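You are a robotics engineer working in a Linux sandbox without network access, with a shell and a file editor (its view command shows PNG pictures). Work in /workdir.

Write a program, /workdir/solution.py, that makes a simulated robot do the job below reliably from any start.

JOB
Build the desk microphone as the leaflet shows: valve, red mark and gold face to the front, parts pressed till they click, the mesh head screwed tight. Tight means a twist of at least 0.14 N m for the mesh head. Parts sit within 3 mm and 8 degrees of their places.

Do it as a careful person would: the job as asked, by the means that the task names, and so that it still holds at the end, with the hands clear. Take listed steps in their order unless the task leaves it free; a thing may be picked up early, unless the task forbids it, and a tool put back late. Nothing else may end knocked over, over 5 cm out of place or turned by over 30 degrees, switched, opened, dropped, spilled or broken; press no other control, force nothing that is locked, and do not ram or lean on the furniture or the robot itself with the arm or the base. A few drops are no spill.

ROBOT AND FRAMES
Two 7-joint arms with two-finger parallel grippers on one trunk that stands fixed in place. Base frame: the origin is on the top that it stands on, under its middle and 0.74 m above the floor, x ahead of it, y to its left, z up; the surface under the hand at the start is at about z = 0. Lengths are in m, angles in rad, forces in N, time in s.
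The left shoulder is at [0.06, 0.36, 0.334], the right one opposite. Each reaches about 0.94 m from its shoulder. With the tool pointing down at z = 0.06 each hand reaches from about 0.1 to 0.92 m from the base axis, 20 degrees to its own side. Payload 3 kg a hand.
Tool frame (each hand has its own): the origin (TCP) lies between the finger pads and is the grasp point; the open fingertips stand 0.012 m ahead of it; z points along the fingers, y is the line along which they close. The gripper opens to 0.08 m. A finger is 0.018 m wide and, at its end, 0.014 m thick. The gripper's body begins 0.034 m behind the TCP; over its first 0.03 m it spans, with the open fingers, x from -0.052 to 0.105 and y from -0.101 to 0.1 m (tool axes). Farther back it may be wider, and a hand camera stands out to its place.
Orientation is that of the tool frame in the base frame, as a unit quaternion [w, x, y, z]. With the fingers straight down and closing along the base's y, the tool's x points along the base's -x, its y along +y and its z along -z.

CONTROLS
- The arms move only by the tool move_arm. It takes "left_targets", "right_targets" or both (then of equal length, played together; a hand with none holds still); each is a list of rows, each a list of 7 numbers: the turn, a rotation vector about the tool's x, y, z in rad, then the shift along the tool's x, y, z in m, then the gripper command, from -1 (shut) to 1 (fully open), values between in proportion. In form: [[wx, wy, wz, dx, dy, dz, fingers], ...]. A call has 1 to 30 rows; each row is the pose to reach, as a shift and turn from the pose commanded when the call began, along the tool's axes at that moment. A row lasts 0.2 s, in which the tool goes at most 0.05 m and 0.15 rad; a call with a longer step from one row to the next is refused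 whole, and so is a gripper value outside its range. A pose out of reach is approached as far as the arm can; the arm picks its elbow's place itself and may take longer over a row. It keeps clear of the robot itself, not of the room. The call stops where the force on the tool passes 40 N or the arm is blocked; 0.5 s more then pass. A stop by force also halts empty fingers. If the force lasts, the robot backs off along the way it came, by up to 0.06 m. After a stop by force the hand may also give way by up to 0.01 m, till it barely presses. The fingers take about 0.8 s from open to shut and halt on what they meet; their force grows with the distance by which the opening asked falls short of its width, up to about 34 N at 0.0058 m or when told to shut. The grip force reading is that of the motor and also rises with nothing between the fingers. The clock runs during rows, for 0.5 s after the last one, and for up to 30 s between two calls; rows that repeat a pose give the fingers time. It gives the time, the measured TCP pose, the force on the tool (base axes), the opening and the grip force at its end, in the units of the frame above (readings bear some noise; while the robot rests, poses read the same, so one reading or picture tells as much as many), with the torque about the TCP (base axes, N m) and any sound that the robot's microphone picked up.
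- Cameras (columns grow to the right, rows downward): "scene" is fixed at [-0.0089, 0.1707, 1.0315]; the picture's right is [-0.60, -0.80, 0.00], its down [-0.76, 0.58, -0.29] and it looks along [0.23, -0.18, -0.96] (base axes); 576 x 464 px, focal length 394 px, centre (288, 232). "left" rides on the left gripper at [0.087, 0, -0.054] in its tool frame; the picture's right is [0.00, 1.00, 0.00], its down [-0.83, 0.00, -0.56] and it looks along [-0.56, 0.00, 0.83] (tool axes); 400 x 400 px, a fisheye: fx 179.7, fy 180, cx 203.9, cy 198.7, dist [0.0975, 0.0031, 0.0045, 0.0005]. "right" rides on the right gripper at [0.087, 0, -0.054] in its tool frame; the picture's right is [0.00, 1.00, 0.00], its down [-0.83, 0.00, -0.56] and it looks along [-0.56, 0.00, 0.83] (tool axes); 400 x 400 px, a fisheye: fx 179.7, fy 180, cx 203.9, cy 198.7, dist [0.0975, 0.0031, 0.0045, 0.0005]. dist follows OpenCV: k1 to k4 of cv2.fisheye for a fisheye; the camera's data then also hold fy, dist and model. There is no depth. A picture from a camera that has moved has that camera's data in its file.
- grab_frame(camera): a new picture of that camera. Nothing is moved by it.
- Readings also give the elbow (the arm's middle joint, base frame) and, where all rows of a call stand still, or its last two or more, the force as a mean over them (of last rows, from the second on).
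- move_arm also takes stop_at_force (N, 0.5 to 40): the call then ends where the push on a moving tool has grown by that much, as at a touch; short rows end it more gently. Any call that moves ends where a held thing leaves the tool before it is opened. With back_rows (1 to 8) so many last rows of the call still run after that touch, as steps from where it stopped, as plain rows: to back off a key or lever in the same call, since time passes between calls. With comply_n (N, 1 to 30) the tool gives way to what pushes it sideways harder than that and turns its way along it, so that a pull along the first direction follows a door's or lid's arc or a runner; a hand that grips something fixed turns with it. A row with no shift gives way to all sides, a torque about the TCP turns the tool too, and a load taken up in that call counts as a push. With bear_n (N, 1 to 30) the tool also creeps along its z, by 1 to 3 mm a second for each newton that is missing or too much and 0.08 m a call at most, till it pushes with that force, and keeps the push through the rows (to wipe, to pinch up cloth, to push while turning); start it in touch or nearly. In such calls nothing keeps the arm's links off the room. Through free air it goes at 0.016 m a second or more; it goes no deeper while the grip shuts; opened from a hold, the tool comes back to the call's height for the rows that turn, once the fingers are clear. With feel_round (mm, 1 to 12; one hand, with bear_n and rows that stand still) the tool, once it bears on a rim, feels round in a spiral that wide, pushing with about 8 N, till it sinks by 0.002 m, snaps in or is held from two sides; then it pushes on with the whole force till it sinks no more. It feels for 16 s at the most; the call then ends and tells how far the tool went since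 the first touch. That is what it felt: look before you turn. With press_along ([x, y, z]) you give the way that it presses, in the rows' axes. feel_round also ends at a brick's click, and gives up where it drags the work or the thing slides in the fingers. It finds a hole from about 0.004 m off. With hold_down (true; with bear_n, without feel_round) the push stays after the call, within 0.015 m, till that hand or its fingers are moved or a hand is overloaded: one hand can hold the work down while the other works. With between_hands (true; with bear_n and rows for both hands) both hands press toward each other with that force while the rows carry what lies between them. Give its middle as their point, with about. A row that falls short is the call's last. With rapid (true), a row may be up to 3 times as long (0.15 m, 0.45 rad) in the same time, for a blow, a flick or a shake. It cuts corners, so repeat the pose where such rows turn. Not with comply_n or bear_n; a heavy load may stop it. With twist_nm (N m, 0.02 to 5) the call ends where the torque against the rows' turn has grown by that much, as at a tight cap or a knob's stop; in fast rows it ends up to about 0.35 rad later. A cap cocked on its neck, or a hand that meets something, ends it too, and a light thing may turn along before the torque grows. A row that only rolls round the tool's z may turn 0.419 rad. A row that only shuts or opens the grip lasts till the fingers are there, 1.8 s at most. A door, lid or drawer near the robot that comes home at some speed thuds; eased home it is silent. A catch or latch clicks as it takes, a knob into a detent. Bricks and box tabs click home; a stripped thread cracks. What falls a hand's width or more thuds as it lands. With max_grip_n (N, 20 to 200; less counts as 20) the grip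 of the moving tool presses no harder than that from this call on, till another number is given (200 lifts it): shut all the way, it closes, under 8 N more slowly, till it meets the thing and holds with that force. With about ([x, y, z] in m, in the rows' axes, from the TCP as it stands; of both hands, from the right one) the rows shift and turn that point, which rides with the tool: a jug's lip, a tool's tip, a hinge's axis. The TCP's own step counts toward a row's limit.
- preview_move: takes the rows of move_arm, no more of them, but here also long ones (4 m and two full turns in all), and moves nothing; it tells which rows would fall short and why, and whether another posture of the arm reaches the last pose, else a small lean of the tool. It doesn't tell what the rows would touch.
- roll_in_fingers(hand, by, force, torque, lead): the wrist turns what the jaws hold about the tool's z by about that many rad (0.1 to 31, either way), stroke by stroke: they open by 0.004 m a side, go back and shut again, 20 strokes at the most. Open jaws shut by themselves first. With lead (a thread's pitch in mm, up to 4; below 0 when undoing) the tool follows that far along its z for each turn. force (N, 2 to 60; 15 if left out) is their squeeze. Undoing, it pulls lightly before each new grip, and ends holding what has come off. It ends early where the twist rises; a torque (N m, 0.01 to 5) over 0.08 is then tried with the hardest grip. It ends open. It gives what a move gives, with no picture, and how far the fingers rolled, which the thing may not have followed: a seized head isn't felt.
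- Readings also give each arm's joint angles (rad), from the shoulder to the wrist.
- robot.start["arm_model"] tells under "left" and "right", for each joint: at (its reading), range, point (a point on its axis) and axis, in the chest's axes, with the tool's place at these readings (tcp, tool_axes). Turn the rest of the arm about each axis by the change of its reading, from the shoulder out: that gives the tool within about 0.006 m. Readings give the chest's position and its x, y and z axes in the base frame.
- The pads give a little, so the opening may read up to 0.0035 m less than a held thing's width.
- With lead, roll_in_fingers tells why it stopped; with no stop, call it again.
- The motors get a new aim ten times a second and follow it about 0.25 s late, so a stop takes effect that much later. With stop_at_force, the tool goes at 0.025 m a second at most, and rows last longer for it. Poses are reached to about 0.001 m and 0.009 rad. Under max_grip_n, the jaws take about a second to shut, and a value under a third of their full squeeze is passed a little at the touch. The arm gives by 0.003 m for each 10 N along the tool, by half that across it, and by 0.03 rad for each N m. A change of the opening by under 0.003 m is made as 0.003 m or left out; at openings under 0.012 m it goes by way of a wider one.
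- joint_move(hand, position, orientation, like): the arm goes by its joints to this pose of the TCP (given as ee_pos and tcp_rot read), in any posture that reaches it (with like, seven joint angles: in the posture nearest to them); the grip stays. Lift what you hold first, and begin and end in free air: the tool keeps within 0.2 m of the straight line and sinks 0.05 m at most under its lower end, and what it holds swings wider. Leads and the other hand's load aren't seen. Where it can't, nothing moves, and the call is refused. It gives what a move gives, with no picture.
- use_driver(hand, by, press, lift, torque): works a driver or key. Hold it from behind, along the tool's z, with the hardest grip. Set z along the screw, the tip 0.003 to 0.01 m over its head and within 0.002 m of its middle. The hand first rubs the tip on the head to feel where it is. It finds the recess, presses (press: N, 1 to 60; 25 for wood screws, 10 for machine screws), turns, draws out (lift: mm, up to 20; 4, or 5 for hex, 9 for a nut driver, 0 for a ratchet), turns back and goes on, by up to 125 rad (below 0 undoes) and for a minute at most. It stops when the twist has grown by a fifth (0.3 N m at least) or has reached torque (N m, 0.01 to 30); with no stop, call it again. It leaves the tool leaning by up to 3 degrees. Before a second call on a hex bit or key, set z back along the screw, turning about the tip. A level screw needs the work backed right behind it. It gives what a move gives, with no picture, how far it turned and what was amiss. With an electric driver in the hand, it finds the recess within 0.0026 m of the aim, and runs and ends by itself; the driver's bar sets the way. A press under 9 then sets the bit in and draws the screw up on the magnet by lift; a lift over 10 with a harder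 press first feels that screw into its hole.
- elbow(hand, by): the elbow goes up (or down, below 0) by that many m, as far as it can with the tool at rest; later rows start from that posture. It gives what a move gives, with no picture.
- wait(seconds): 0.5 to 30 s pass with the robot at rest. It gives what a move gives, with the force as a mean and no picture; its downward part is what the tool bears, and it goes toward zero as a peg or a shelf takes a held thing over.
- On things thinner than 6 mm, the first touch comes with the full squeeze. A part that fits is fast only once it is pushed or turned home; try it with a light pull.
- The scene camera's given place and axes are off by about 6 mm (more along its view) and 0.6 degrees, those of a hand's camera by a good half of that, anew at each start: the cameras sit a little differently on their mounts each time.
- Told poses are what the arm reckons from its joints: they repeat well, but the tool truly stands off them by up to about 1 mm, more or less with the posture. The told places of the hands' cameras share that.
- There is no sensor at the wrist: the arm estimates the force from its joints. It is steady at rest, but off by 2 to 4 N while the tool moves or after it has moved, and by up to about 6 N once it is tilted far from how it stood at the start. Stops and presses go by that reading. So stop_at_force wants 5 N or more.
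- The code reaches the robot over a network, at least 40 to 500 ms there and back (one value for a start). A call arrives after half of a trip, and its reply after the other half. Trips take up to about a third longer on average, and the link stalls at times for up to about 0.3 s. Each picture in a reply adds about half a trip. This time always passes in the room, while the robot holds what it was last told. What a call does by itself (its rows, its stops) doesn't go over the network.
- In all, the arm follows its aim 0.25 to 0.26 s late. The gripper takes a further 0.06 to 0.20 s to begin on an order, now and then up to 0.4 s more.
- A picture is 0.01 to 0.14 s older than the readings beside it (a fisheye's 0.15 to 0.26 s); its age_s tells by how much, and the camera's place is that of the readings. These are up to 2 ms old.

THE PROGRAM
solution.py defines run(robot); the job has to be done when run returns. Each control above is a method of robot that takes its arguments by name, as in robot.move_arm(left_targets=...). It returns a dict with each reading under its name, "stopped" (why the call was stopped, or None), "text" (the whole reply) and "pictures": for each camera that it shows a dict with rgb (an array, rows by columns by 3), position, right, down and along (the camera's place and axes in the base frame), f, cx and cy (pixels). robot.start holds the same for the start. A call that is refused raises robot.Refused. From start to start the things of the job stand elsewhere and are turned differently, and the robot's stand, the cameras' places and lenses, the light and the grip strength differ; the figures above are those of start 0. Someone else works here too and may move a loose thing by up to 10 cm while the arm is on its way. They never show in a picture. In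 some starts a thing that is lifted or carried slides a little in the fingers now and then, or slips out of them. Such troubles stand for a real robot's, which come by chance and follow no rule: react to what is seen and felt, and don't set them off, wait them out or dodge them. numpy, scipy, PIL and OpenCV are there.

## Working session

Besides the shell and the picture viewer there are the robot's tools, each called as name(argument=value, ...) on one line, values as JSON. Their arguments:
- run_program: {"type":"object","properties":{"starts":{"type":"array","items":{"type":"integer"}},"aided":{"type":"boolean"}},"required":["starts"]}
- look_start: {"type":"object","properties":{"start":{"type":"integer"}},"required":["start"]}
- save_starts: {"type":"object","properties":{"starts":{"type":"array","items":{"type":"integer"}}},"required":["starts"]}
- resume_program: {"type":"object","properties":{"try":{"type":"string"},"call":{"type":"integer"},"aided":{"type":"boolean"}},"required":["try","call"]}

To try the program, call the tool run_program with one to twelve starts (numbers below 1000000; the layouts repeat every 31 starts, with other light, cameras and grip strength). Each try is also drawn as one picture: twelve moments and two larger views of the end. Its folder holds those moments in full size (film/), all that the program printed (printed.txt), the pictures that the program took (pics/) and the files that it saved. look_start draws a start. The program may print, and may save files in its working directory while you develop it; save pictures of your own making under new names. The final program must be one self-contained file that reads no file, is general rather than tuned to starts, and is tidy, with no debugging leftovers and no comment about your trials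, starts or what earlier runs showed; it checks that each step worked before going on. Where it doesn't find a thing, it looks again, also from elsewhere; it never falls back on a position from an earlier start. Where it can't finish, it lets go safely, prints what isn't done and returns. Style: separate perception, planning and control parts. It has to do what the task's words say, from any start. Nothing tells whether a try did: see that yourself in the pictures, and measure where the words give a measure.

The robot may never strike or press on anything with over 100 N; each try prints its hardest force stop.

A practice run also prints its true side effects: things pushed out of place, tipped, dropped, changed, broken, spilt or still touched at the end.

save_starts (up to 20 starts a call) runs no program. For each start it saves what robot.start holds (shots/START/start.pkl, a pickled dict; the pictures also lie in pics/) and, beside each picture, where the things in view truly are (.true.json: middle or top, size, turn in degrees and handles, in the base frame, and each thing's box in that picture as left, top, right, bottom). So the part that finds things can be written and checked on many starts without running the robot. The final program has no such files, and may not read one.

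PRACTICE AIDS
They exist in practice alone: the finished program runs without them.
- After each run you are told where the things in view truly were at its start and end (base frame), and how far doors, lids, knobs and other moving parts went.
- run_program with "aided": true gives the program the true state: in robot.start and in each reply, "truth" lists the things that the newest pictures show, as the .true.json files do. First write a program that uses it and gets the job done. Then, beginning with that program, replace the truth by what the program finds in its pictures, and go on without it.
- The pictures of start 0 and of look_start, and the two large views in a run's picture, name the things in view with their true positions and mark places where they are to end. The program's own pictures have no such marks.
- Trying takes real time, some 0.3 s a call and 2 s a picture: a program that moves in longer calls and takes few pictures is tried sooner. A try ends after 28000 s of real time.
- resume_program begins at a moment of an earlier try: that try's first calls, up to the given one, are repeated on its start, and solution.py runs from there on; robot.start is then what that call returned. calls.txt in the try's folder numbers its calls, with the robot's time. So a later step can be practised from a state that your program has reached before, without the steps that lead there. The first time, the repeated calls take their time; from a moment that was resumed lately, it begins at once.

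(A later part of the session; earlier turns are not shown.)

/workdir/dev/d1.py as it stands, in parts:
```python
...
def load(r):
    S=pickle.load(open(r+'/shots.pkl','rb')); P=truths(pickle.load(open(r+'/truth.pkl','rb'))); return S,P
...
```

```bash
cd /workdir && sed -n 330,741p src/6_job.py
```

```text
        if not self.arm:
            self.fetch(part)
        self.set_in(part)

    # ---- taking

    def transfer(self, part, holds, source, target):
        """The best way to take a part at source and set it at target."""
        def spaces(arm, hold):
            taking = self.pilot.free_space(arm, pick_opening(hold))
            return taking, self.pilot.free_space(arm, release_opening(hold), part)

        return cheapest(plan_transfer(part, hold, source, target, [spaces(arm, hold) for arm in self.arms.values()])
                        for hold in holds)

    def fetch(self, part):
        """Picks a part up for setting it in; out of a tight corner, by way of a free spot on the bench."""
        source, seat = self.bench.places[part], self.bench.seat(part)
        plan = self.transfer(part, [part.hold], source, seat)
        if plan.cost > self.AWKWARD and not part.slot:
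            for spot in parking_spots(self.bench.obstacles(part), 3):
                parking = standing(*spot, yaw_of(seat))
                detour = self.transfer(part, [part.hold, *part.spare_holds], source, parking)
                if detour.cost + 3 < plan.cost and self.transfer(part, [part.hold], parking, seat).cost < self.AWKWARD:
                    self.pick(part, detour)
                    self.put_down([parking])
                    plan = self.transfer(part, [part.hold], parking, seat)
                    break
        if plan.hand is None:
            if not part.slot:
                self.bench.lose(part)
            raise Trouble(f"neither hand can get at the {part.name}")
        self.pick(part, plan)

    def pick(self, part, plan):
        log('plan', part.name, plan.hand, 'cost', float(plan.cost), 'pitch %.0f' % -math.degrees(math.asin(plan.take.low[2, 0])), plan.take.posture.round(1), 'slack %.0f' % (plan.take.slack * 1000))  #DEV
        arm, opening = self.arms[plan.hand], pick_opening(plan.hold)
        grip = inverse(self.bench.places[part]) @ plan.take.low
        arm.fingers(opening)
        self.pilot.approach(arm, plan.take)
        low = self.scout.see_standing(arm, part) @ grip
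        if best_stroke(self.pilot.free_space(arm, opening), low, plan.take.height, least=-0.005).posture is None:
            raise Trouble(f"the {part.name} has to be taken another way")
        try:
            self.grasp(arm, part, plan.hold, grip, low)
        except Trouble:
            arm.fingers(opening)
            arm.move(raised(low, plan.take.height), 0.08)
            raise
        arm.rise(0.02, 0.04) or arm.move(raised(low, plan.take.height), 0.1)
        self.check_hold()

    def grasp(self, arm, part, hold, grip, low):
        if stopped := arm.move(raised(low, 0.03), 0.08) or arm.move(low, 0.025, stop_at_force=10):
            arm.barred.append(low)
            raise Trouble(f"the fingers did not get down to the {part.name}: {stopped}")
        place = self.scout.see_standing(arm, part)
        error = inverse(place @ grip) @ arm.tool
        log('at grip', error)  #DEV
        if length(error[:3, 3]) > 0.8 * MM or hold.flat and length(turn_of(error)) > 0.025:
            arm.move(place @ grip @ inverse(arm.tool) @ arm.aim, 0.02)
        held = inverse(arm.tool) @ place
        if hold.flat:
            point = np.array(hold.point) * MM
            held = pose(carried(held, point), turn_of(inverse(grip))) @ pose(-point)
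        held[1, 3] -= carried(held, np.array(hold.point) * MM)[1]
        arm.fingers(0, max_grip_n=200)
        log('gripped', 'gap %.1f' % (arm.gap * 1000), arm.reading('finger_force'), arm.reading('wrist_force'))  #DEV
        if not self.gap_fits(arm, hold):
            raise Trouble(f"the fingers missed the {part.name}")
        self.arm, self.hold, self.source = arm, hold, self.bench.places.pop(part)
        arm.load = arm.gripped = part.at(held)
        self.bench.held = part
        arm.look(); note('gripped', part=part.name, hand=arm.hand, mount=arm.mount, held=held); true_slide(arm, part, True)  #DEV

    @staticmethod
    def gap_fits(arm, hold):
        return max(0.4, hold.width - 5) < arm.gap / MM < hold.width + 2

    def holds_on(self):
        return self.gap_fits(self.arm, self.hold)

    def check_hold(self):
        if not self.holds_on():
            raise Trouble(f"the {self.bench.held.name} slipped out of the fingers")

    # ---- setting down

    def stroke_to(self, target):
        arm, part = self.arm, self.bench.held
        space = self.pilot.free_space(arm, release_opening(self.hold))
        return plan_setting(part, arm.load.pose, target, space, arm.joints)

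    def put_down(self, places=()):
        """Stands the held part at one of the places, or else where it came from or on a free spot."""
        arm, part = self.arm, self.bench.held
        spots = [] if part.slot else parking_spots(self.bench.obstacles(), 5)
        for place in [*places, self.source, *(standing(*spot, yaw_of(self.source)) for spot in spots)]:
            if (stroke := self.stroke_to(place)).posture is not None:
                self.pilot.approach(arm, stroke)
                self.check_hold()
                stood = stroke.low @ arm.load.pose
                self.scout.see_load(arm, arm.look())
                self.enter(part, stood @ inverse(arm.load.pose))
                self.bench.places[part] = stood
                return self.let_go(stroke.height)
        raise Trouble(f"there is no place to put the {part.name} down")

    def set_in(self, part):
        arm, rig = self.arm, self.arm.rig
        stroke = self.stroke_to(self.bench.seat(part))
        if stroke.posture is None or self.hold is not part.hold:
            self.put_down()
            raise Trouble(f"the {part.name} has to be taken another way")
        self.pilot.approach(arm, stroke)
        home = stroke.low
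        for height in (0.004, 0.003):
            self.check_hold()
            home = self.home(part, home)
            arm.settle(raised(home, part.entry * MM + height))
        log('before', inverse(raised(home, part.entry * MM + height)) @ arm.tool)  #DEV
        due = rig.latched + part.clicks
        try:
            if part is HEAD:
                self.cap(raised(home, self.HEAD_DROP))
            else:
                self.enter(part, home)
                self.press(part, home, due)
        except Trouble:
            arm.move(raised(home, stroke.height), 0.03, stop_at_force=25)
            raise
        self.bench.fitted[part] = inverse(self.bench.places[FOOT]) @ self.bench.seat(part)
        self.let_go(stroke.height + 0.01)
        if rig.latched < due or not self.scout.see_fitted(arm, part):
            raise Defect(f"the {part.name} did not stay in its place")

    def home(self, part, planned):
        """The tool pose at which the held part is home, turned about as planned if the part is round."""
        yaw = yaw_of(planned @ self.arm.load.pose)
        seat = self.scout.see_seat(self.arm, part)
        return (seat if part.keyed else standing(*seat[:2, 3], yaw, seat[2, 3])) @ inverse(self.arm.load.pose)

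    def height_over(self, home):
        return self.arm.tool[2, 3] - home[2, 3]

    def lower(self, home):
        """Lowers the held part until something bears it. Returns whether it is then nearly home."""
        arm = self.arm
        for _ in range(6):
            stopped = None
            for level, speed in ((0.008, 0.015), (-0.005, 0.008)):
                if not stopped and arm.aim[2, 3] > home[2, 3] + level:
                    stopped = arm.rise(home[2, 3] + level - arm.aim[2, 3], speed, stop_at_force=6)
            touch = self.height_over(home)
            log('touch %.1f' % (touch * 1000), arm.reading('wrist_force'), (arm.tool - home)[:2, 3] * 1000)  #DEV
            if stopped == FELL_SHORT:
                arm.barred.append(home)
                raise Trouble(stopped)
            if touch > self.NEARLY_HOME:
                arm.bear(9, rows=3, comply_n=2)
                log('borne %.1f' % (self.height_over(home) * 1000), arm.reading('wrist_force'), (arm.tool - home)[:2, 3] * 1000)  #DEV
            if not self.NEARLY_HOME < self.height_over(home) < touch - 1.5 * MM:
                break
        return self.height_over(home) <= self.NEARLY_HOME

    def enter(self, part, home):
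        """Gets the held part down into its place, trying ever farther aside while it meets a rim."""
        axes = (home @ self.arm.load.pose)[:3, :2]
        for offset in probe_offsets(part):
            aside = pose(axes @ offset) @ home
            if offset.any():
                self.arm.rise(0.005, 0.02)
                self.arm.settle(raised(aside, self.height_over(home)), 0.01)
            self.check_hold()
            if self.lower(home):
                return
        raise Trouble(f"the {part.name} does not go in")

    def press(self, part, home, due):
        """Presses ever harder until the latch clicks; a part that has none is pressed down firmly."""
        arm, rig = self.arm, self.arm.rig
        for force in self.PRESS_FORCES:
            if rig.latched >= due and (part.clicks or force > 15):
                return
            arm.bear(force, comply_n=3)
            log('bear %d %.1f' % (force, self.height_over(home) * 1000), arm.reading('wrist_force'), (arm.tool - home)[:2, 3] * 1000)  #DEV
        if rig.latched < due:
            raise Trouble(f"the {part.name} does not click")

    def cap(self, above_thread):
        """Lowers the head over the capsule without leaning on anything: a sideways push unlatches the plate."""
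        for _ in range(3):
            if not self.arm.move(above_thread, 0.012, stop_at_force=6):
                return
            log('cap stop %.1f' % (self.height_over(above_thread) * 1000), self.arm.reading('wrist_force'))  #DEV
            if self.height_over(above_thread) < 2 * MM:
                return
        raise Trouble("the mesh head does not go over the capsule")

    def let_go(self, rise):
        arm, opening = self.arm, release_opening(self.hold)
        arm.fingers(opening)
        arm.load = self.arm = self.hold = self.bench.held = None
        if rise:
            arm.rise(rise)


class HeadDriver:
    """Screws the head down, stroke by stroke.

    The plate under the head unlatches at a sideways push of a few newtons. So the fingers first feel for the
    head's axis, close in two stages and only when they stand on it, and the robot listens after every step.
    """

    GRIP_HEIGHT = 34.5 * MM
    WIDE, NARROW = 0.07, 0.0575       # openings for coming down, and between grips
    GRIP_FORCE = 11                   # the fingers slip before the foot turns (N)
    GIVE = 0.15 * MM                  # of finger and microphone, for each newton that the grip's motor feels
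    STEP = 0.16                       # rad
    FREE_RUN, LONGEST_RUN = 18.2, 30  # the head turns freely for at least and at most so long (rad)
    TIGHT = 0.19                      # N m, with a margin for the noise of the reading

    def __init__(self, scout):
        self.scout, self.pilot, self.bench = scout, scout.pilot, scout.bench
        self.turned = 0.0
        self.arm = self.span = self.latched = None
        self.origin = None            # the tool on the head's axis, turned as it is for a grip
        self.width = None             # the opening at which both fingers just touch

    def tighten(self):
        self.scout.locate_missing()
        seat = self.bench.seat(HEAD)
        sweep = cheapest(plan_sweep(self.pilot.free_space(arm, self.WIDE), carried(seat, UP * self.GRIP_HEIGHT),
                                    yaw_of(seat)) for arm in self.pilot.arms.values())
        if sweep.hand is None:
            raise Trouble("neither hand can turn the mesh head")
        log('sweep', sweep.hand, sweep.stroke.posture.round(1), sweep.span, inverse(seat) @ sweep.stroke.low)  #DEV
        self.arm = arm = self.pilot.arms[sweep.hand]
        arm.fingers(self.WIDE)
        self.pilot.approach(arm, sweep.stroke)
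        self.scout.check_things(arm.look(), FOOT)
        self.origin, self.span, self.latched = sweep.stroke.low.copy(), sweep.span, arm.rig.latched
        self.origin[:2, 3] = self.bench.seat(HEAD)[:2, 3]
        try:
            if stopped := arm.move(self.origin, 0.025, stop_at_force=8):
                raise Trouble(f"the fingers did not get round the mesh head: {stopped}")
            self.feel_axis()
            self.screw()
            self.check_mark()
        finally:
            arm.fingers(self.WIDE)
            arm.rise(sweep.stroke.height)

    @property
    def popped(self):
        return self.arm.rig.latched < self.latched

    @property
    def off_axis(self):
        """Where the tool stands from the head's axis, along and across its fingers as they are turned for a grip."""
        return (inverse(self.origin) @ self.arm.tool)[:2, 3]

    def tool_at(self, angle, along=0.0, down=0.0):
        return self.origin @ pose(turn=(0, 0, angle)) @ pose((along, 0, down))

    def spin(self, angle, **offsets):
        """Turns the tool about the head's axis by the last joint alone."""
        turn = angle - turn_of(inverse(self.origin) @ self.arm.tool)[2]
        stopped = self.arm.swing(spun(self.arm.hand, self.arm.joints, turn), self.tool_at(angle, **offsets))
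        if stopped and "left the tool" not in stopped:
            raise Trouble(f"the hand does not turn: {stopped}")

    def touch(self, angle, side):
        """Moves the open hand sideways till a finger meets the head. Returns how far off the axis that was."""
        arm, start = self.arm, self.tool_at(angle)
        for shift in np.arange(0.7, 7, 0.35) * MM:
            arm.move(start @ pose((0, side * shift, 0)), 0.01)
            if (push := arm.reading("finger_force")) > 0.55:
                reached = (inverse(start) @ arm.tool)[1, 3]
                note('touch', shift=shift, reached=reached, push=push)  #DEV
                arm.move(start, 0.01)
                return reached - side * push * self.GIVE
        raise Trouble("the fingers do not feel the mesh head")

    def feel_axis(self):
        """Finds the head's axis and width by touching it from four sides."""
        directions, middles, plays = [], [], []
        self.arm.fingers(self.NARROW + 4 * MM)
        self.arm.fingers(self.NARROW)
        for angle in (self.span, 0):
            self.spin(angle)
            ends = [self.touch(angle, side) for side in (1, -1)]
            directions.append(self.tool_at(angle)[:2, 1])
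            middles.append(np.mean(ends))
            plays.append(ends[0] - ends[1])
        log('axis', np.linalg.solve(directions, middles) * 1000, 'plays', np.array(plays) * 1000, [n['push'] for n in _REC['notes'] if n['kind'] == 'touch'][-4:])  #DEV
        if abs(plays[0] - plays[1]) > 1.5 * MM or not 1.5 * MM < np.mean(plays) < 7 * MM:
            raise Trouble("the fingers' touches on the mesh head do not agree")
        self.origin[:2, 3] += np.linalg.solve(directions, middles)
        self.width = self.NARROW - np.mean(plays) - 0.6 * MM
        self.relatch()

    def line_up(self):
        """Turns the open hand back for a grip, and shakes its joints loose till it stands midway round the head."""
        self.spin(0)
        for tolerance in np.linspace(0.35, 0.7, 12) * MM:
            if abs(error := self.off_axis[1]) < tolerance:
                return
            note('nudge', error=error)  #DEV
            aim = self.arm.aim @ pose((0, -0.3 * error, 0))
            self.arm.play([aim @ pose(turn=(0, 0, turn)) for turn in (0.06, 0.12, 0.06, 0)])
        raise Trouble("the hand does not settle on the mesh head's axis")

    def grip(self):
        self.line_up()
        self.arm.fingers(self.width + 1.1 * MM, rows=3)
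        self.arm.fingers(self.width - self.GRIP_FORCE / GRIP_STIFFNESS - 0.1 * MM, rows=2)
        excess = self.arm.reading("finger_force") - self.GRIP_FORCE
        self.width += 0.3 * np.clip(excess, -4, 4) / GRIP_STIFFNESS

    def relatch(self):
        """A plate that has come unlatched takes again when it is set straight and let go."""
        for _ in range(3):
            if self.popped:
                self.grip()
                self.spin(0, down=2 * MM)
                self.arm.fingers(self.NARROW, rows=8)
        if self.popped:
            raise Defect("the head plate came unlatched")

    def screw(self):
        """Runs the head down in long strokes, then feels for the tight spot in short ones."""
        twists = [0.0, 0.0]
        while np.mean(twists[-2:]) < self.TIGHT or min(twists[-2:]) < 0.8 * self.TIGHT:
            if self.turned > self.LONGEST_RUN:
                raise Defect("the mesh head does not get tight")
            angle = 0.1 if twists[-1] >= 0.09 else np.clip(self.FREE_RUN - self.turned, 0.2, self.span)
            twists.append(self.stroke(angle))

    def stroke(self, angle):
        """Grips, turns and lets go. Returns the twist that the head bore at the end."""
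        arm = self.arm
        self.grip()
        along = self.off_axis[0]
        p0 = self.off_axis * 1000; track = [np.zeros(2)]  #DEV
        reached, step = 0.0, angle / math.ceil(angle / self.STEP - 0.01)
        while reached < angle - step / 2 and not self.popped:
            reached += step
            self.spin(reached, along=along, down=0.6 * MM + reached * HEAD_LEAD)
            track.append((inverse(self.tool_at(reached, along)) @ arm.tool)[:2, 3] * 1000)  #DEV
        if (popped := self.popped) and reached:
            reached -= step / 2
            self.spin(reached, along=along, down=2 * MM)
        self.turned += reached
        borne = arm.reading("moment")[2]
        f1 = arm.reading("finger_force")  #DEV
        arm.fingers(self.NARROW, rows=3)
        note('stroke', angle=angle, turned=self.turned, F=f1, twist=borne - arm.reading("moment")[2], p0=p0, track=np.abs(track).max(), truth=truth_of(arm.rig, 'mesh head', 'head plate', 'microphone foot'))  #DEV
        if popped:
            self.relatch()
            self.feel_axis()
            return 0.0
        return borne - arm.reading("moment")[2]

    def check_mark(self):
        self.spin(0)
        view = self.arm.look().behind(self.bench.bodies(PLATE))
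        place = self.bench.place(PLATE)
        turned = best_turn([view], PLATE, place)
        S = [n for n in _REC['notes'] if n['kind'] == 'stroke']; log('strokes', len(S), 'nudges', sum(n['kind'] == 'nudge' for n in _REC['notes']), 'max off %.1f' % max(n['track'] for n in S), ' '.join('%.1f:%.0fN:%.0f' % (n['turned'], n['F'], n['twist'] * 100) for n in S[-8:]), S[-1]['truth'])  #DEV
        log('mark', inverse(place) @ turned)  #DEV
        note('mark', hand=self.arm.hand, mount=self.arm.mount, place=place)  #DEV


def persist(step, *arguments, tries=6):
    """Tries a step until it goes without trouble."""
    for tries_left in reversed(range(tries)):
        try:
            return step(*arguments)
        except Trouble as trouble:
            log('TROUBLE', trouble)  #DEV
            if not tries_left:
                raise
            print(f"Trying again: {trouble}.")


def run(robot):
    rig = Rig(robot)
    pilot = Pilot(rig, Bench())
    scout = Scout(pilot)
    fitter = Fitter(scout)
    steps = [("find the parts", scout.survey)]
    for part in STEPS:
        steps.append((f"fit the {part.name}", partial(fitter.install, part)))
        if part is HEAD:
            steps.append(("screw the mesh head tight", HeadDriver(scout).tighten))
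    restore_state(rig, pilot.bench, steps)  #DEV
    try:
        while steps:
            log('-----', steps[0][0]); note_state(rig, pilot.bench, steps[0][0])  #DEV
            persist(steps[0][1])
            steps.pop(0)
        print("The microphone is built.")
    except (Trouble, Defect) as reason:
        log('GAVE UP', reason)  #DEV
        print(f"Stopped: {reason}. Not done: {', '.join(name for name, _ in steps)}.")
    with suppress(Trouble):
        if fitter.arm and fitter.holds_on():
            persist(fitter.put_down, tries=3)
    for arm in rig.arms.values():
        with suppress(Trouble):
            persist(pilot.rest, arm, tries=3)
```

```bash
cd /workdir && ls; ls runs 2>/dev/null | tail; cat dev/L dev/S; cat dev/build.py; cat dev/rec.py; cat dev/look.py; cat dev/resume.py; ls dev
```

```text
dev
pics
runs
shots
solution.py
src
start0
056_start104
057_start105
058_start106
058_start107
058_start108
058_start109
058_start110
058_start111
058_start112
058_start113
#!/bin/bash
cut -c1-${2:-175} /workdir/runs/$1/log.txt | sed 's/  */ /g; s/stop: stopped in row/STOP/; s/the force on the tool changed.*//; s/\[ /[/g; s/ \]/]/g'
#!/bin/bash
# short summary of runs matching a prefix
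for d in /workdir/runs/$1*; do echo "== $(basename $d) $(tail -1 $d/log.txt | tr -s ' ')"; grep -E "TROUBLE|GAVE|Traceback|Error|strokes| axis|mark|heard: (pop|thud|crack)|REFUSED" $d/log.txt | sed 's/  */ /g; s/\[ /[/g; s/ \]/]/g' | cut -c1-${2:-170}
python - $d <<'PY'
import sys,re,numpy as np
part=''; out=[]
for l in open(sys.argv[1]+'/log.txt'):
    if '-----' in l: part=l.split('-----')[1].strip().split()[-1]
    m=re.search(r'TRUE SLIDE \[(.*)\] tilt (\S+)',l)
    if m:
        p=np.array(m[1].split(),float)
        if np.abs(p).max()>1.6 or float(m[2])>2: out.append(f'{l.split()[0]} {part} {p} t{m[2]}')
if out: print('SLIDES',*out,sep='; ')
PY
done
"build.py [dev|final]: dev/lib.py always; solution.py with or without the development lines"
import glob, sys
text = "\n\n".join(open(f).read().strip("\n") + "\n" for f in sorted(glob.glob('/workdir/src/*.py')))
open('/workdir/dev/lib.py', 'w').write(text + open('/workdir/dev/hooks.py').read())
final = "".join(l for l in text.splitlines(True) if not l.rstrip().endswith("#DEV"))
if sys.argv[1:] == ['final']:
    open('/workdir/solution.py', 'w').write(final)
elif sys.argv[1:] == ['dev']:
    open('/workdir/solution.py', 'w').write(text + open('/workdir/dev/hooks.py').read())
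print(final.count("\n"), "lines")
"loads a recorded run"
from look import *
class Rec:
    def __init__(s,run):
        s.R=pickle.load(open(f'/workdir/runs/{run}/rec.pkl','rb')); s.calls=s.R['calls']; s.notes=s.R['notes']
    def reply(s,i): return s.calls[i-1]['reply']
    def tool(s,i,h):
        r=s.reply(i) if h+'_ee_pos' in s.reply(i) else s.reply(i-1); w,x,y,z=r[h+'_tcp_rot']; return pose(r[h+'_ee_pos'],Rotation.from_quat([x,y,z,w]).as_rotvec())
    def gap(s,i,h): return (s.reply(i) if h+'_ee_pos' in s.reply(i) else s.reply(i-1))[h+'_finger_gap']
    def view(s,i,mount=None):
        h=s.calls[i-1]['args']['camera']; p=dict(s.reply(i)['pictures'][h]); p['rgb']=cv2.imdecode(p['rgb'],1); p['camera']=h
        if mount is None: mount=next((n['mount'] for n in s.notes if n.get('hand')==h and 'mount' in n),np.eye(4))
        return View(p,mount,[Body(gripper_solids(s.gap(i,h)),s.tool(i,h)),MAST,MAST_BRACKET,ARM_BASES])
    def find(s,kind,part=None): return [n for n in s.notes if n['kind']==kind and (part is None or n.get('part')==part)]
from exp import *
import cam as C
def virt(v,target,half,n=420,up=UP,bodies=(),g=0.7,ticks=True):
    "perspective view from the camera toward target; plane through target, scale in mm"
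    target=np.array(target,float); d=unit(target-v.eye); L=length(target-v.eye); r=unit(np.cross(d,up)); dn=np.cross(d,r); s=2*half/n
    j,i=np.meshgrid(np.arange(n)-(n-1)/2,np.arange(n)-(n-1)/2)
    im=sample(v.rgb,v.project(target+j[...,None]*r*s+i[...,None]*dn*s),cv2.INTER_CUBIC); im=np.clip(np.maximum(im,0)**g*265,0,255).astype(np.uint8)
    for b in bodies:
        P=carried(b.pose,v.outline(b,2.5)[0]) if isinstance(b,Body) else np.atleast_2d(b)
        q=P-v.eye; q=q*(L/(q@d))[:,None]; uv=np.stack([q@r,q@dn],1)/s+(n-1)/2
        for p in uv: cv2.circle(im,tuple((p*16).astype(int)),16,(255,0,0),-1,cv2.LINE_AA,4)
    return im
def ortho(v,o,ex,ey,w,h,k=8,g=0.7):
    "picture warped on a plane; o origin (m), ex, ey unit axes, w=(lo,hi), h=(lo,hi) in mm; ey up"
    X,Y=np.meshgrid(np.arange(w[0]*k,w[1]*k)/k,np.arange(h[1]*k,h[0]*k,-1)/k)
    im=sample(v.rgb,v.project(np.array(o)+X[...,None]*np.array(ex)*MM+Y[...,None]*np.array(ey)*MM),cv2.INTER_CUBIC); im=np.clip(np.maximum(im,0)**g*265,0,255).astype(np.uint8)
    for x in range(-(-w[0]//5)*5,w[1],5):
        u=int((x-w[0])*k); cv2.line(im,(u,0),(u,8),(255,0,0),1); cv2.putText(im,str(x),(u-8,20),0,0.36,(255,0,0),1)
        for y in range(-(-h[0]//5)*5,h[1],5): cv2.circle(im,(u,int((h[1]-y)*k)),1,(255,0,0),-1)
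    for y in range(-(-h[0]//5)*5,h[1],5):
        u=int((h[1]-y)*k); cv2.line(im,(0,u),(8,u),(255,0,0),1); cv2.putText(im,str(y),(10,u+4),0,0.36,(255,0,0),1)
    return im
def side(v,T,w,h,k=8,g=0.7):
    "vertical plane through the axis of pose T, facing the camera"
    ex=unit(np.cross(T[:3,3]-v.eye,T[:3,2])); return ortho(v,T[:3,3],ex,T[:3,2],w,h,k,g)
def row(ims):
    H=max(i.shape[0] for i in ims); return np.hstack([np.pad(i,((0,H-i.shape[0]),(0,4),(0,0))) for i in ims])
def col(ims):
    W=max(i.shape[1] for i in ims); return np.vstack([np.pad(i,((0,4),(0,W-i.shape[1]),(0,0))) for i in ims])
def show(im): C.save('/workdir/dev/m.png',im)
def run_views(run,cal,T):
    S=pickle.load(open(f'/workdir/runs/{run}/shots.pkl','rb')); M={}
    for h,idx in cal.items(): M[h]=calibrate(S,idx,T).mount
    return S,[views_of(S,[i],M.get(s['hand'],np.eye(4)))[0] for i,s in enumerate(S)],M
"resume.py 'step prefix' COUNT RUN...: solution.py = dev build that restores each RUN's state at that step (COUNT steps, 0 = all)"
import sys,pickle,glob,subprocess,numpy as np
subprocess.run(['python','/workdir/dev/build.py','dev'],stdout=subprocess.DEVNULL)
sys.path.insert(0,'/workdir/dev'); import lib
from lib import *
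step,count,runs=sys.argv[1],int(sys.argv[2]),sys.argv[3:]
states=[]
for run in runs:
    R=pickle.load(open(f'/workdir/runs/{run}/rec.pkl','rb'))
    S=[n for n in R['notes'] if n['kind']=='state' and n['step'].startswith(step)]
    if S: S=dict(S[0]); call=S['call']
    else:
        call=int([l for l in R['log'] if '----- '+step in l][0].split()[0]); N=[n for n in R['notes'] if n['call']<=call]
        head=[n for n in N if n['kind']=='after'][-1]['place']; foot=head@pose(-np.array(HEAD.seat)*MM)
        rack=[n for n in N if n['kind']=='standing' and n['part']=='green board'][0]['place']@inverse(in_slot(BOARD,np.eye(4)))
        tr=R['start']['truth']; kn=[t for t in tr if 'knob' in t['name']]; lf=[t for t in tr if 'leaflet' in t['name']][0]
        places={'foot':foot,'rack':rack,'pop screen':in_slot(SCREEN,rack),'leaflet':standing(*lf['centre'][:2],math.radians(lf['yaw']+90))}
        for k,t in zip(KNOBS,kn): places[k.name]=standing(*t['centre'][:2])
        mounts={n['hand']:n['mount'] for n in N if 'mount' in n}
        S=dict(step='screw the mesh head tight',places={k:v.tolist() for k,v in places.items()},fitted={p.name:pose(np.array(p.seat)*MM).tolist() for p in STEPS[:9]},latched=0,
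               arms={h:dict(mount=np.array(mounts.get(h,np.eye(4))).tolist(),opening=0.064) for h in HANDS})
    while R['calls'][call-1]['name']=='grab_frame' or 'reply' not in R['calls'][call-1]: call-=1
    r=R['calls'][call-1]['reply']; S['key']=[*r['left_ee_pos'],*r['right_ee_pos']]; S['count']=count
    states.append(S); print(run,'call',call, 'time', r.get('time'), [l.strip()[:60] for l in open(f'/workdir/runs/{run}/calls.txt') if l.split()[0].rstrip(':.')==str(call)])
open('/workdir/solution.py','a').write(f'''
_STATES={states!r}
_run2=run
def run(robot):
    global STATE
    key=np.array([*robot.start['left_ee_pos'],*robot.start['right_ee_pos']])
    STATE=min(_STATES,key=lambda S:length(np.array(S['key'])-key)); _run2(robot)
''')
D14.pkl
D15.pkl
E009.pkl
L
S
__pycache__
a.txt
b.txt
body.py
build.py
c1.py
c2.py
c3.py
c4.py
cam.py
count
d1.py
d2.py
d3.py
d4.py
d5.py
d6.py
d7.py
d8.py
d9.py
e_head.py
e_head2.py
e_prev.py
exp.py
f1.py
f2.py
f3.py
f4.py
fit0.py
geo.py
hooks.py
hx.py
kin.py
lib.py
look.py
m.png
m2.png
mk.py
p1.py
p2.py
par.pkl
par2.pkl
plan0.py
r.py
rec.py
resume.py
rig.py
s1.py
s2.py
sheet.py
solution_016.py
src_ctx5
src_ctx7
t1.py
t2.py
t3.py
t4.py
t5.py
t6.py
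t7.py
t8.py
t9.py
v1.py
v2.py
x1.py
x2.py
x3.py
x4.py
x5.py
x6.py
x7.py
x8.py
x9.py
```

```bash
cd /workdir && cat dev/hooks.py | head -120; for d in runs/058*; do echo $d; grep -E "landmarks|^ *[0-9]+ +[0-9.]+ +rack|racked" $d/log.txt | head -8 | sed 's/  */ /g' | cut -c1-200; python - $d <<'E'
import sys,pickle
R=pickle.load(open(sys.argv[1]+'/rec.pkl','rb'))
print([(t['name'],t.get('centre'),t.get('yaw')) for t in R['start']['truth'] if any(k in t['name'] for k in ('rack','board','screen'))])
E
done
```

```text
# ---- development only: recorder and log
import pickle as _pickle, time as _time, traceback as _tb
_REC = dict(calls=[], notes=[], log=[]); _TRUTH = {}
def ps(T): return '%s %s' % ((T[:3, 3] * 1000).round(1), np.degrees(turn_of(T)).round(1))
def log(*a):
    t = _REC['calls'][-1]['reply'].get('time', 0) if _REC['calls'] and _REC['calls'][-1].get('reply') else 0
    _REC['log'].append('%3d %4.0f ' % (len(_REC['calls']), t or 0) + ' '.join(ps(x) if np.shape(x) == (4, 4) else '%.2f' % x if isinstance(x, float) else str(x) for x in a))
def note(kind, **k): _REC['notes'].append(dict(kind=kind, call=len(_REC['calls']), **k))
def truth_of(rig, *names):
    return ' '.join('%s %s/%.0f/%s' % (t['name'][-5:], t['yaw'], t['foot_top_z'][0] * 1000, t.get('tilt')) for t in rig.readings.get('truth') or () if t['name'] in names)
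def true_slide(arm, part, first=False):
    key = {'green board': 'board', 'left knob': 'knob', 'right knob': 'knob'}.get(part.name, part.name)
    ts = [t for t in arm.rig.readings.get('truth') or () if t['name'].endswith(key)]
    if not ts: return None
    t = min(ts, key=lambda t: length(np.array(t['centre']) - arm.tool[:3, 3]))
    p = carried(inverse(arm.tool), np.array(t['centre'])) * 1000
    if first: _TRUTH['p'] = p
    return '%s tilt %s' % ((p - _TRUTH.get('p', p)).round(1), t.get('tilt'))
def note_state(rig, bench, step):
    note('state', step=step, places={t.name: p.tolist() for t, p in bench.places.items()}, fitted={t.name: p.tolist() for t, p in bench.fitted.items()},
         latched=rig.latched, arms={h: dict(mount=a.mount.tolist(), opening=a.opening) for h, a in rig.arms.items()})
def restore_state(rig, bench, steps):
    S = globals().get('STATE')
    if not S: return
    T = {t.name: t for t in [FOOT, RACK, LEAFLET, *STEPS]}
    bench.places.update({T[n]: np.array(p) for n, p in S['places'].items()}); bench.fitted.update({T[n]: np.array(p) for n, p in S['fitted'].items()})
    rig.latched = S['latched']
    for h, a in rig.arms.items(): a.mount, a.opening = np.array(S['arms'][h]['mount']), S['arms'][h]['opening']
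    while steps[0][0] != S['step']: steps.pop(0)
    if S.get('count'): del steps[S['count']:]
def _pack(reply):
    r = dict(reply); r['pictures'] = {c: {**p, 'rgb': cv2.imencode('.png', np.asarray(p['rgb']))[1]} for c, p in (r.get('pictures') or {}).items()}
    return r
class _Proxy:
    def __init__(s, robot): s._r = robot; s.start = robot.start; s.Refused = robot.Refused; _REC['start'] = _pack(robot.start)
    def __getattr__(s, name):
        def call(**a):
            e = dict(name=name, args=a); _REC['calls'].append(e)
            try: r = getattr(s._r, name)(**a)
            except s.Refused as x:
                e['refused'] = str(x); log('REFUSED', name, x); raise
            e['reply'] = _pack(r)
            extra = [l[:150] for l in r['text'].split('\n') if l.startswith(('heard', 'the ', 'fingers rolled'))]
            if r.get('stopped'): extra.append('stop: ' + r['stopped'][:90])
            if extra: log('   ~', name, *extra)
            return r
        return call
_run = run
def run(robot):
    np.set_printoptions(precision=3, suppress=True, linewidth=170); t = _time.time()
    try: _run(_Proxy(robot))
    except Exception:
        log(_tb.format_exc()); print(_tb.format_exc()[-600:])
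    finally:
        log('real %.0f s, cpu %.0f s' % (_time.time() - t, _time.process_time()))
        _pickle.dump(_REC, open('rec.pkl', 'wb')); open('log.txt', 'w').write('\n'.join(_REC['log']) + '\n')
runs/058_start106
 6 0 landmarks [291.2 -33.8 0. ] [0. 0. 5.9] 0.85 [ 312.7 -299.9 0. ] [ 0. 0. -0.1] 0.82 0.41 [507. 94. 0.] [0. 0. 0.]
 41 0 rack [ 315.7 -297.8 0. ] [ 0. 0. -0.2] 0.66
145 0 racked [ 314.5 -203. 8. ] [ 0. 2. -0.2] 0.62 35
149 0 racked [ 313.5 -204.4 8. ] [ 0. 3.7 -0.2] 0.70 47
[('green amplifier board', [0.32, -0.21, 0.036], -90.0), ('pop screen', [0.315, -0.405, 0.091], -90.0)]
runs/058_start107
 6 0 landmarks [238.9 -80.4 0. ] [0. 0. 1.8] 0.92 [ 316.9 -303. 0. ] [ 0. 0. -0.1] 0.82 0.47 [558. -68. 0.] [ 0. 0. -15.]
 41 0 rack [ 316.2 -304.9 0. ] [ 0. 0. -0.3] 0.75
140 0 racked [ 315.7 -210.1 8. ] [ 0. 3.1 -0.3] 0.76 37
144 0 racked [ 315.3 -209.8 8. ] [ 0. 3.6 -0.3] 0.87 48
169 0 racked [ 315.7 -275.1 15. ] [-0. -0. -0.3] 0.69 49
173 0 racked [ 314.7 -274.4 15. ] [ 0. 0. -0.3] 0.75 67
268 0 racked [ 314.9 -329.6 12. ] [-0. -0.1 -0.3] 0.70 52
272 0 racked [ 315.5 -330. 12. ] [-0. -0.1 -0.3] 0.72 60
[('green amplifier board', [0.32, -0.21, 0.036], -90.0), ('pop screen', [0.315, -0.405, 0.091], -90.0)]
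runs/058_start108
 6 0 landmarks [ 286.7 -118.5 0. ] [ 0. 0. -7.2] 0.90 [ 314.9 -356.8 0. ] [0. 0. 0.1] 0.78 0.45 [516. -95. 0.] [0. 0. 3.]
 41 0 rack [ 313.4 -354.6 0. ] [ 0. 0. -0.2] 0.57
147 0 racked [ 313.4 -259.7 8. ] [ 0. 4. -0.2] 0.77 39
151 0 racked [ 314. -259.4 8. ] [ 0. 3.4 -0.2] 0.75 50
181 0 racked [ 313.2 -325.1 15. ] [-0. -0. -0.2] 0.43 49
185 0 racked [ 312.8 -324. 15. ] [-0. -0. -0.2] 0.56 65
280 0 racked [ 312.8 -379.3 12. ] [-0. -0. -0.2] 0.54 48
284 0 racked [ 313.9 -380.8 12. ] [-0. -0. -0.2] 0.65 60
[('green amplifier board', [0.32, -0.26, 0.036], -90.0), ('pop screen', [0.315, -0.455, 0.091], -90.0)]
runs/058_start109
 6 0 landmarks [282. -63.6 0. ] [ 0. 0. 12.5] 0.88 [ 317.5 -308.9 0. ] [0. 0. 0.2] 0.85 0.45 [549. 13. 0.] [0. 0. 6.]
 41 0 rack [ 317.5 -304.2 0. ] [ 0. 0. -0.2] 0.68
163 0 racked [ 317.1 -209.2 8. ] [ 0. 2.1 -0.2] 0.83 38
167 0 racked [ 316. -209.8 8. ] [ 0. 2.8 -0.2] 0.66 48
197 0 racked [ 316.3 -275.5 15. ] [-0. -0. -0.2] 0.65 49
201 0 racked [ 314.9 -274.4 15. ] [-0. -0. -0.2] 0.71 67
296 0 racked [ 316.5 -329.2 12. ] [-0. -0. -0.2] 0.69 49
300 0 racked [ 315.9 -329.7 12. ] [-0. -0.1 -0.2] 0.76 60
[('green amplifier board', [0.32, -0.21, 0.036], -90.0), ('pop screen', [0.315, -0.405, 0.091], -90.0)]
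runs/058_start110
 6 0 landmarks [ 302.3 -115.7 0. ] [ 0. 0. 15.4] 0.90 [ 314. -353.9 0. ] [ 0. 0. -0.] 0.76 0.46 [594. 49. 0.] [ 0. 0. -6.]
 41 0 rack [ 315.5 -354.9 0. ] [ 0. 0. -0.3] 0.54
149 0 racked [ 316.1 -259.8 8. ] [ 0. 2.8 -0.3] 0.76 37
153 0 racked [ 315.8 -259.7 8. ] [ 0. 3. -0.3] 0.72 48
180 0 racked [ 315.5 -324.6 15. ] [-0. -0. -0.3] 0.66 47
184 0 racked [ 315.3 -324.2 15. ] [-0. -0.1 -0.3] 0.73 59
278 0 racked [ 315.1 -379. 12. ] [-0. -0. -0.3] 0.65 47
282 0 racked [ 315.9 -379. 12. ] [-0. -0. -0.3] 0.67 58
[('green amplifier board', [0.32, -0.26, 0.036], -90.0), ('pop screen', [0.315, -0.455, 0.091], -90.0)]
runs/058_start111
 7 0 landmarks [288. -7.5 0. ] [ 0. 0. 21.6] 0.93 [ 315.2 -256.9 0. ] [0. 0. 0.] 0.76 0.42 [555. 40. 0.] [ 0. 0. -6.]
 42 0 rack [ 315.4 -253.8 0. ] [ 0. 0. -0.2] 0.72
144 0 racked [ 315. -160.3 8. ] [ 0. 4. -0.2] 0.83 36
148 0 racked [ 315.7 -160.4 8. ] [ 0. 3.2 -0.2] 0.76 48
209 0 racked [ 315.6 -225.7 15. ] [-0. -0. -0.2] 0.49 49
213 0 racked [ 315.2 -225.3 15. ] [-0. -0. -0.2] 0.72 67
[('green amplifier board', [0.32, -0.16, 0.036], -90.0), ('pop screen', [0.315, -0.355, 0.091], -90.0)]
runs/058_start112
 6 0 landmarks [302.9 -32.6 0. ] [ 0. 0. -0.9] 0.89 [ 314. -302.9 0. ] [ 0. 0. -0.] 0.85 0.47 [576. 136. 0.] [0. 0. 0.]
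 41 0 rack [ 315.5 -305.5 0. ] [ 0. 0. -0.1] 0.73
144 0 racked [ 315.7 -210.3 8. ] [ 0. 3.2 -0.1] 0.79 38
148 0 racked [ 316. -210.1 8. ] [ 0. 3.2 -0.1] 0.84 50
185 0 racked [ 315.8 -275.3 15. ] [ 0. 0. -0.1] 0.61 48
189 0 racked [ 315.3 -274.7 15. ] [-0. -0. -0.1] 0.80 63
280 0 racked [ 315.3 -329.5 12. ] [ 0. 0. -0.1] 0.62 48
284 0 racked [ 316.2 -328.7 12. ] [-0. -0.1 -0.1] 0.78 60
[('green amplifier board', [0.32, -0.21, 0.036], -90.0), ('pop screen', [0.315, -0.405, 0.091], -90.0)]
runs/058_start113
 6 0 landmarks [233.8 -55.4 0. ] [ 0. 0. 16.] 0.88 [ 310.1 -305.5 0. ] [ 0. 0. -0.1] 0.87 0.47 [543. 49. 0.] [0. 0. 3.]
 41 0 rack [ 314.8 -304.7 0. ] [ 0. 0. -0.2] 0.85
143 0 racked [ 314.4 -209.4 8. ] [ 0. 3.1 -0.2] 0.69 37
147 0 racked [ 314.4 -209.4 8. ] [ 0. 3.1 -0.2] 0.80 48
186 0 racked [ 314. -274.4 15. ] [-0. -0. -0.2] 0.62 48
190 0 racked [ 313.5 -273.8 15. ] [-0. -0. -0.2] 0.67 62
303 0 racked [ 314.7 -329.3 12. ] [-0. -0. -0.2] 0.69 55
307 0 racked [ 314.4 -329.2 12. ] [-0. -0.1 -0.2] 0.74 61
[('green amplifier board', [0.32, -0.21, 0.036], -90.0), ('pop screen', [0.315, -0.405, 0.091], -90.0)]
```

```bash
cd /workdir && dev/L 058_start110 150 | grep -n "" | sed -n '/fit the right knob/,$p' | head -50; python - <<'E'
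import pickle,numpy as np
R=pickle.load(open('/workdir/runs/058_start110/rec.pkl','rb'))
last=None
for i,c in enumerate(R['calls']):
    for t in c.get('reply',{}).get('truth') or ():
        if 'screen' in t['name']:
            k=(tuple(t['centre']),t['yaw'],t.get('tilt'))
            if k!=last: print(i+1,c['name'],k); last=k
E
```

```text
244:613 0 ----- fit the right knob
245:613 0 plan right knob left cost 3.34 pitch -20 [1.1 0.1 -0. 2.6 -0.3 0.7 -0.4] slack 5
246:621 0 check right knob [243. 33. 0.] [0. 0. 0.] 0.77 36
247:625 0 check right knob [243.2 32.7 0.] [0. 0. 0.] 0.83 59
248:625 0 at grip [0.3 -0.6 -0.3] [-0.1 0.1 -0.1]
249:626 762 gripped gap 21.0 32.30 [0.2, 3.3, 0.7]
250:635 0 TRUE SLIDE [-0.8 0.5 0.1] tilt 0
251:635 0 held [0.1 -0.4 -0.3] [0. 0. -0.] 0.88 37 slid [-0. -0.4 -0.3] [0. 0.9 -0.] 0.88
252:635 0 check foot [303.6 -114.9 0.] [0. 0. 15.5] 0.92 93
253:638 0 TRUE SLIDE [-0.6 0.3 0.2] tilt 0
254:638 0 held [-0.1 -0.4 -0.1] [0. 0. 0.] 0.48 37 slid [0.2 -0.4 -0.3] [0. 0.2 0.] 0.50
255:638 0 check foot [303.7 -114.6 0.] [0. 0. 15.6] 0.93 102
256:640 775 before [-0.2 -0.7 0.6] [-0. -0. -0.1]
257:641 777 ~ move_arm STOP 3 (left hand): 
258:641 777 touch 8.3 [-0.5, -0.2, 3.3] [-0.528 -0.292]
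259:642 778 borne 5.3 [0.3, -2.0, 3.2] [-0.428 -0.492]
260:643 780 ~ move_arm STOP 5 (left hand): 
261:643 780 touch 1.5 [0.4, 0.7, 1.4] [-0.228 -0.392]
262:644 781 bear 11 1.3 [-0.6, 2.8, 12.2] [-0.128 -0.692]
263:645 783 bear 15 1.1 [-0.1, 1.7, 13.3] [-0.028 -1.092]
264:646 784 ~ move_arm heard: snap
265:646 784 bear 18 0.2 [-1.2, 3.4, 17.4] [-0.328 -0.992]
266:650 0 after [-0.2 -0.3 1.] [0. 0. -0.] 0.90 45
267:650 0 ----- fit the pop screen
268:650 0 plan pop screen left cost 5.04 pitch 20 [1.1 1. 0.3 0.9 -0.1 0.9 -0.3] slack 4
269:655 0 racked [314.5 -455.8 5.] [0. 0. -0.3] 0.18 107
270:655 0 TROUBLE the pop screen is not in the rack
271:655 0 plan pop screen left cost 5.04 pitch 20 [1.1 1. 0.3 0.9 -0.1 0.9 -0.3] slack 4
272:659 0 racked [314.6 -455.9 5.] [0. 0.1 -0.3] 0.19 107
273:659 0 TROUBLE the pop screen is not in the rack
274:659 0 plan pop screen left cost 5.04 pitch 20 [1.1 1. 0.3 0.9 -0.1 0.9 -0.3] slack 4
275:663 0 racked [314.6 -455.8 5.] [0. 0. -0.3] 0.17 107
276:663 0 TROUBLE the pop screen is not in the rack
277:663 0 plan pop screen left cost 5.04 pitch 20 [1.1 1. 0.3 0.9 -0.1 0.9 -0.3] slack 4
278:667 0 racked [314.6 -455.9 5.] [0. 0. -0.3] 0.18 107
279:667 0 TROUBLE the pop screen is not in the rack
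280:667 0 plan pop screen left cost 5.04 pitch 20 [1.1 1. 0.3 0.9 -0.1 0.9 -0.3] slack 4
281:671 0 racked [314.5 -455.7 5.] [0. 0. -0.3] 0.18 107
282:671 0 TROUBLE the pop screen is not in the rack
283:671 0 plan pop screen left cost 5.04 pitch 20 [1.1 1. 0.3 0.9 -0.1 0.9 -0.3] slack 4
284:675 0 racked [314.6 -455.9 5.] [0. 0. -0.3] 0.19 107
285:675 0 TROUBLE the pop screen is not in the rack
286:675 0 GAVE UP the pop screen is not in the rack
287:677 814 real 657 s, cpu 50 s
1 joint_move ((0.315, -0.455, 0.091), -90.0, 0)
245 joint_move ((0.316, -0.455, 0.091), -90.0, 1)
246 wait ((0.315, -0.455, 0.091), -90.0, 0)
248 move_arm ((0.323, -0.463, 0.091), -91.0, 8)
287 move_arm ((0.323, -0.463, 0.091), -91.0, 9)
```

```bash
cd /workdir && dev/L 058_start110 150 | awk '$1>=232 && $1<=262'; sed -n '238,252p' runs/058_start110/calls.txt | cut -c1-200; python - <<'E'
import pickle,numpy as np
R=pickle.load(open('/workdir/runs/058_start110/rec.pkl','rb'))
for i in range(240,256):
    c=R['calls'][i-1]; r=c['reply']
    print(i,c['name'],c['args'].get('hand') or list(c['args'])[:1], r.get('right_ee_pos'), r.get('left_ee_pos'), r.get('right_wrist_force'), [(t['centre'],t.get('tilt')) for t in r.get('truth') or () if 'screen' in t['name']])
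print([(t['name'],t['centre'],t['yaw']) for t in R['start']['truth']])
E
```

```text
233 296 ~ move_arm STOP 8 (right hand): 
233 296 touch -0.5 [-0.1, 1.6, 1.6] [-0.448 -0.204]
234 298 bear 11 -0.7 [-2.8, 1.8, 10.3] [-0.548 0.096]
235 300 bear 15 -0.7 [-0.8, 3.3, 12.5] [-0.648 0.096]
239 0 after [0.5 -0.4 -0.2] [0. 0. 0.] 0.74 113
239 0 ----- fit the head plate
239 0 plan head plate left cost 8.37 pitch -55 [1. 1. 0.3 1.3 0.8 1.1 1.] slack 0
247 0 check head plate [191.2 -361.1 0.] [0. 0. 18.6] 0.75 84
247 0 redness 1.55
251 0 check head plate [191. -360.5 0.] [0. 0. 17.1] 0.80 148
251 0 redness 1.59
251 0 at grip [0.3 -0.9 -0.6] [-0.2 -0.1 0.2]
253 332 gripped gap 53.1 32.20 [1.2, 3.0, 0.0]
260 0 TRUE SLIDE [-0.3 0.3 -0.6] tilt 0
260 0 held [0.8 0.3 0.3] [-0. -0. 0.] 0.62 135 slid [-2.1 0.3 2.3] [-0. -6.5 0.] 0.74
260 0 redness 1.38
260 0 check foot [302.7 -116. 0.] [0. 0. 15.6] 0.82 51
260 0 base body sleeve [0. 0. 0.] [0. 0. 0.] 0.00 0
238 303.9 s wait
239 304.0 s grab_frame
240 315.5 s move_arm
241 317.7 s joint_move
242 319.8 s joint_move
243 321.6 s joint_move
244 323.4 s joint_move
245 324.3 s joint_move
246 325.3 s wait
247 325.4 s grab_frame
248 326.8 s move_arm
249 328.6 s move_arm
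250 329.6 s wait
251 329.7 s grab_frame
252 330.5 s move_arm
240 move_arm ['left_targets'] [0.3146, -0.1139, 0.2101] [0.514, 0.4119, 0.6634] [-1.0, 2.0, 0.2] [([0.315, -0.455, 0.091], 0)]
241 joint_move right [0.4659, -0.1461, 0.4705] [0.514, 0.4118, 0.6634] [0.3, -0.7, 0.0] [([0.315, -0.455, 0.091], 0)]
242 joint_move right [0.5136, -0.4121, 0.6636] [0.514, 0.4118, 0.6634] [0.0, 0.1, 0.2] [([0.315, -0.455, 0.091], 0)]
243 joint_move left [0.5135, -0.4122, 0.6636] [0.5332, -0.09, 0.4376] [-0.9, -0.5, -0.4] [([0.315, -0.455, 0.091], 0)]
244 joint_move left [0.5135, -0.412, 0.6636] [0.1956, -0.3589, 0.1445] [-0.2, -1.1, 0.7] [([0.315, -0.455, 0.091], 0)]
245 joint_move left [0.5138, -0.4116, 0.6636] [0.1959, -0.3591, 0.1054] [-0.2, -1.1, 0.7] [([0.316, -0.455, 0.091], 1)]
246 wait ['seconds'] [0.5138, -0.4117, 0.6636] [0.1959, -0.3587, 0.1049] [-0.3, -1.2, 0.6] [([0.315, -0.455, 0.091], 0)]
247 grab_frame ['camera'] None None None [([0.315, -0.455, 0.091], 0)]
248 move_arm ['left_targets'] [0.5137, -0.4118, 0.6636] [0.196, -0.3599, 0.0518] [-0.2, -1.1, 0.7] [([0.323, -0.463, 0.091], 8)]
249 move_arm ['left_targets'] [0.5138, -0.4117, 0.6636] [0.1963, -0.3599, 0.0217] [-0.2, -1.2, 0.7] [([0.323, -0.463, 0.091], 8)]
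250 wait ['seconds'] [0.5138, -0.4117, 0.6636] [0.1963, -0.3598, 0.0218] [-0.2, -1.2, 0.7] [([0.323, -0.463, 0.091], 8)]
251 grab_frame ['camera'] None None None [([0.323, -0.463, 0.091], 8)]
252 move_arm ['left_targets'] [0.5138, -0.4117, 0.6636] [0.1948, -0.3588, 0.0203] [-0.2, -1.2, 0.6] [([0.323, -0.463, 0.091], 8)]
253 move_arm ['left_targets'] [0.5138, -0.4117, 0.6636] [0.1951, -0.3584, 0.0203] [-0.2, -1.2, 0.7] [([0.323, -0.463, 0.091], 8)]
254 wait ['seconds'] [0.5138, -0.4117, 0.6636] [0.1951, -0.3584, 0.0203] [-0.2, -1.2, 0.7] [([0.323, -0.463, 0.091], 8)]
255 grab_frame ['camera'] None None None [([0.323, -0.463, 0.091], 8)]
[('microphone foot', [0.302, -0.116, 0.025], -74.0), ('damper ring', [0.161, -0.071, 0.005], -69.0), ('green amplifier board', [0.32, -0.26, 0.036], -90.0), ('body sleeve', [0.141, 0.217, 0.035], -75.0), ('transformer can', [0.323, 0.009, 0.016], -100.0), ('microphone frame', [0.169, -0.272, 0.041], -83.0), ('glass valve', [0.315, -0.325, 0.038], -90.0), ('head plate', [0.191, -0.361, 0.011], -74.0), ('gold capsule', [0.315, -0.38, 0.037], -90.0), ('mesh head', [0.107, 0.036, 0.032], -127.0), ('cream knob', [0.243, 0.032, 0.009], -83.0), ('cream knob', [0.187, 0.055, 0.009], -103.0), ('pop screen', [0.315, -0.455, 0.091], -90.0), ('microphone leaflet', [0.593, 0.051, 0.133], -94.0)]
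```

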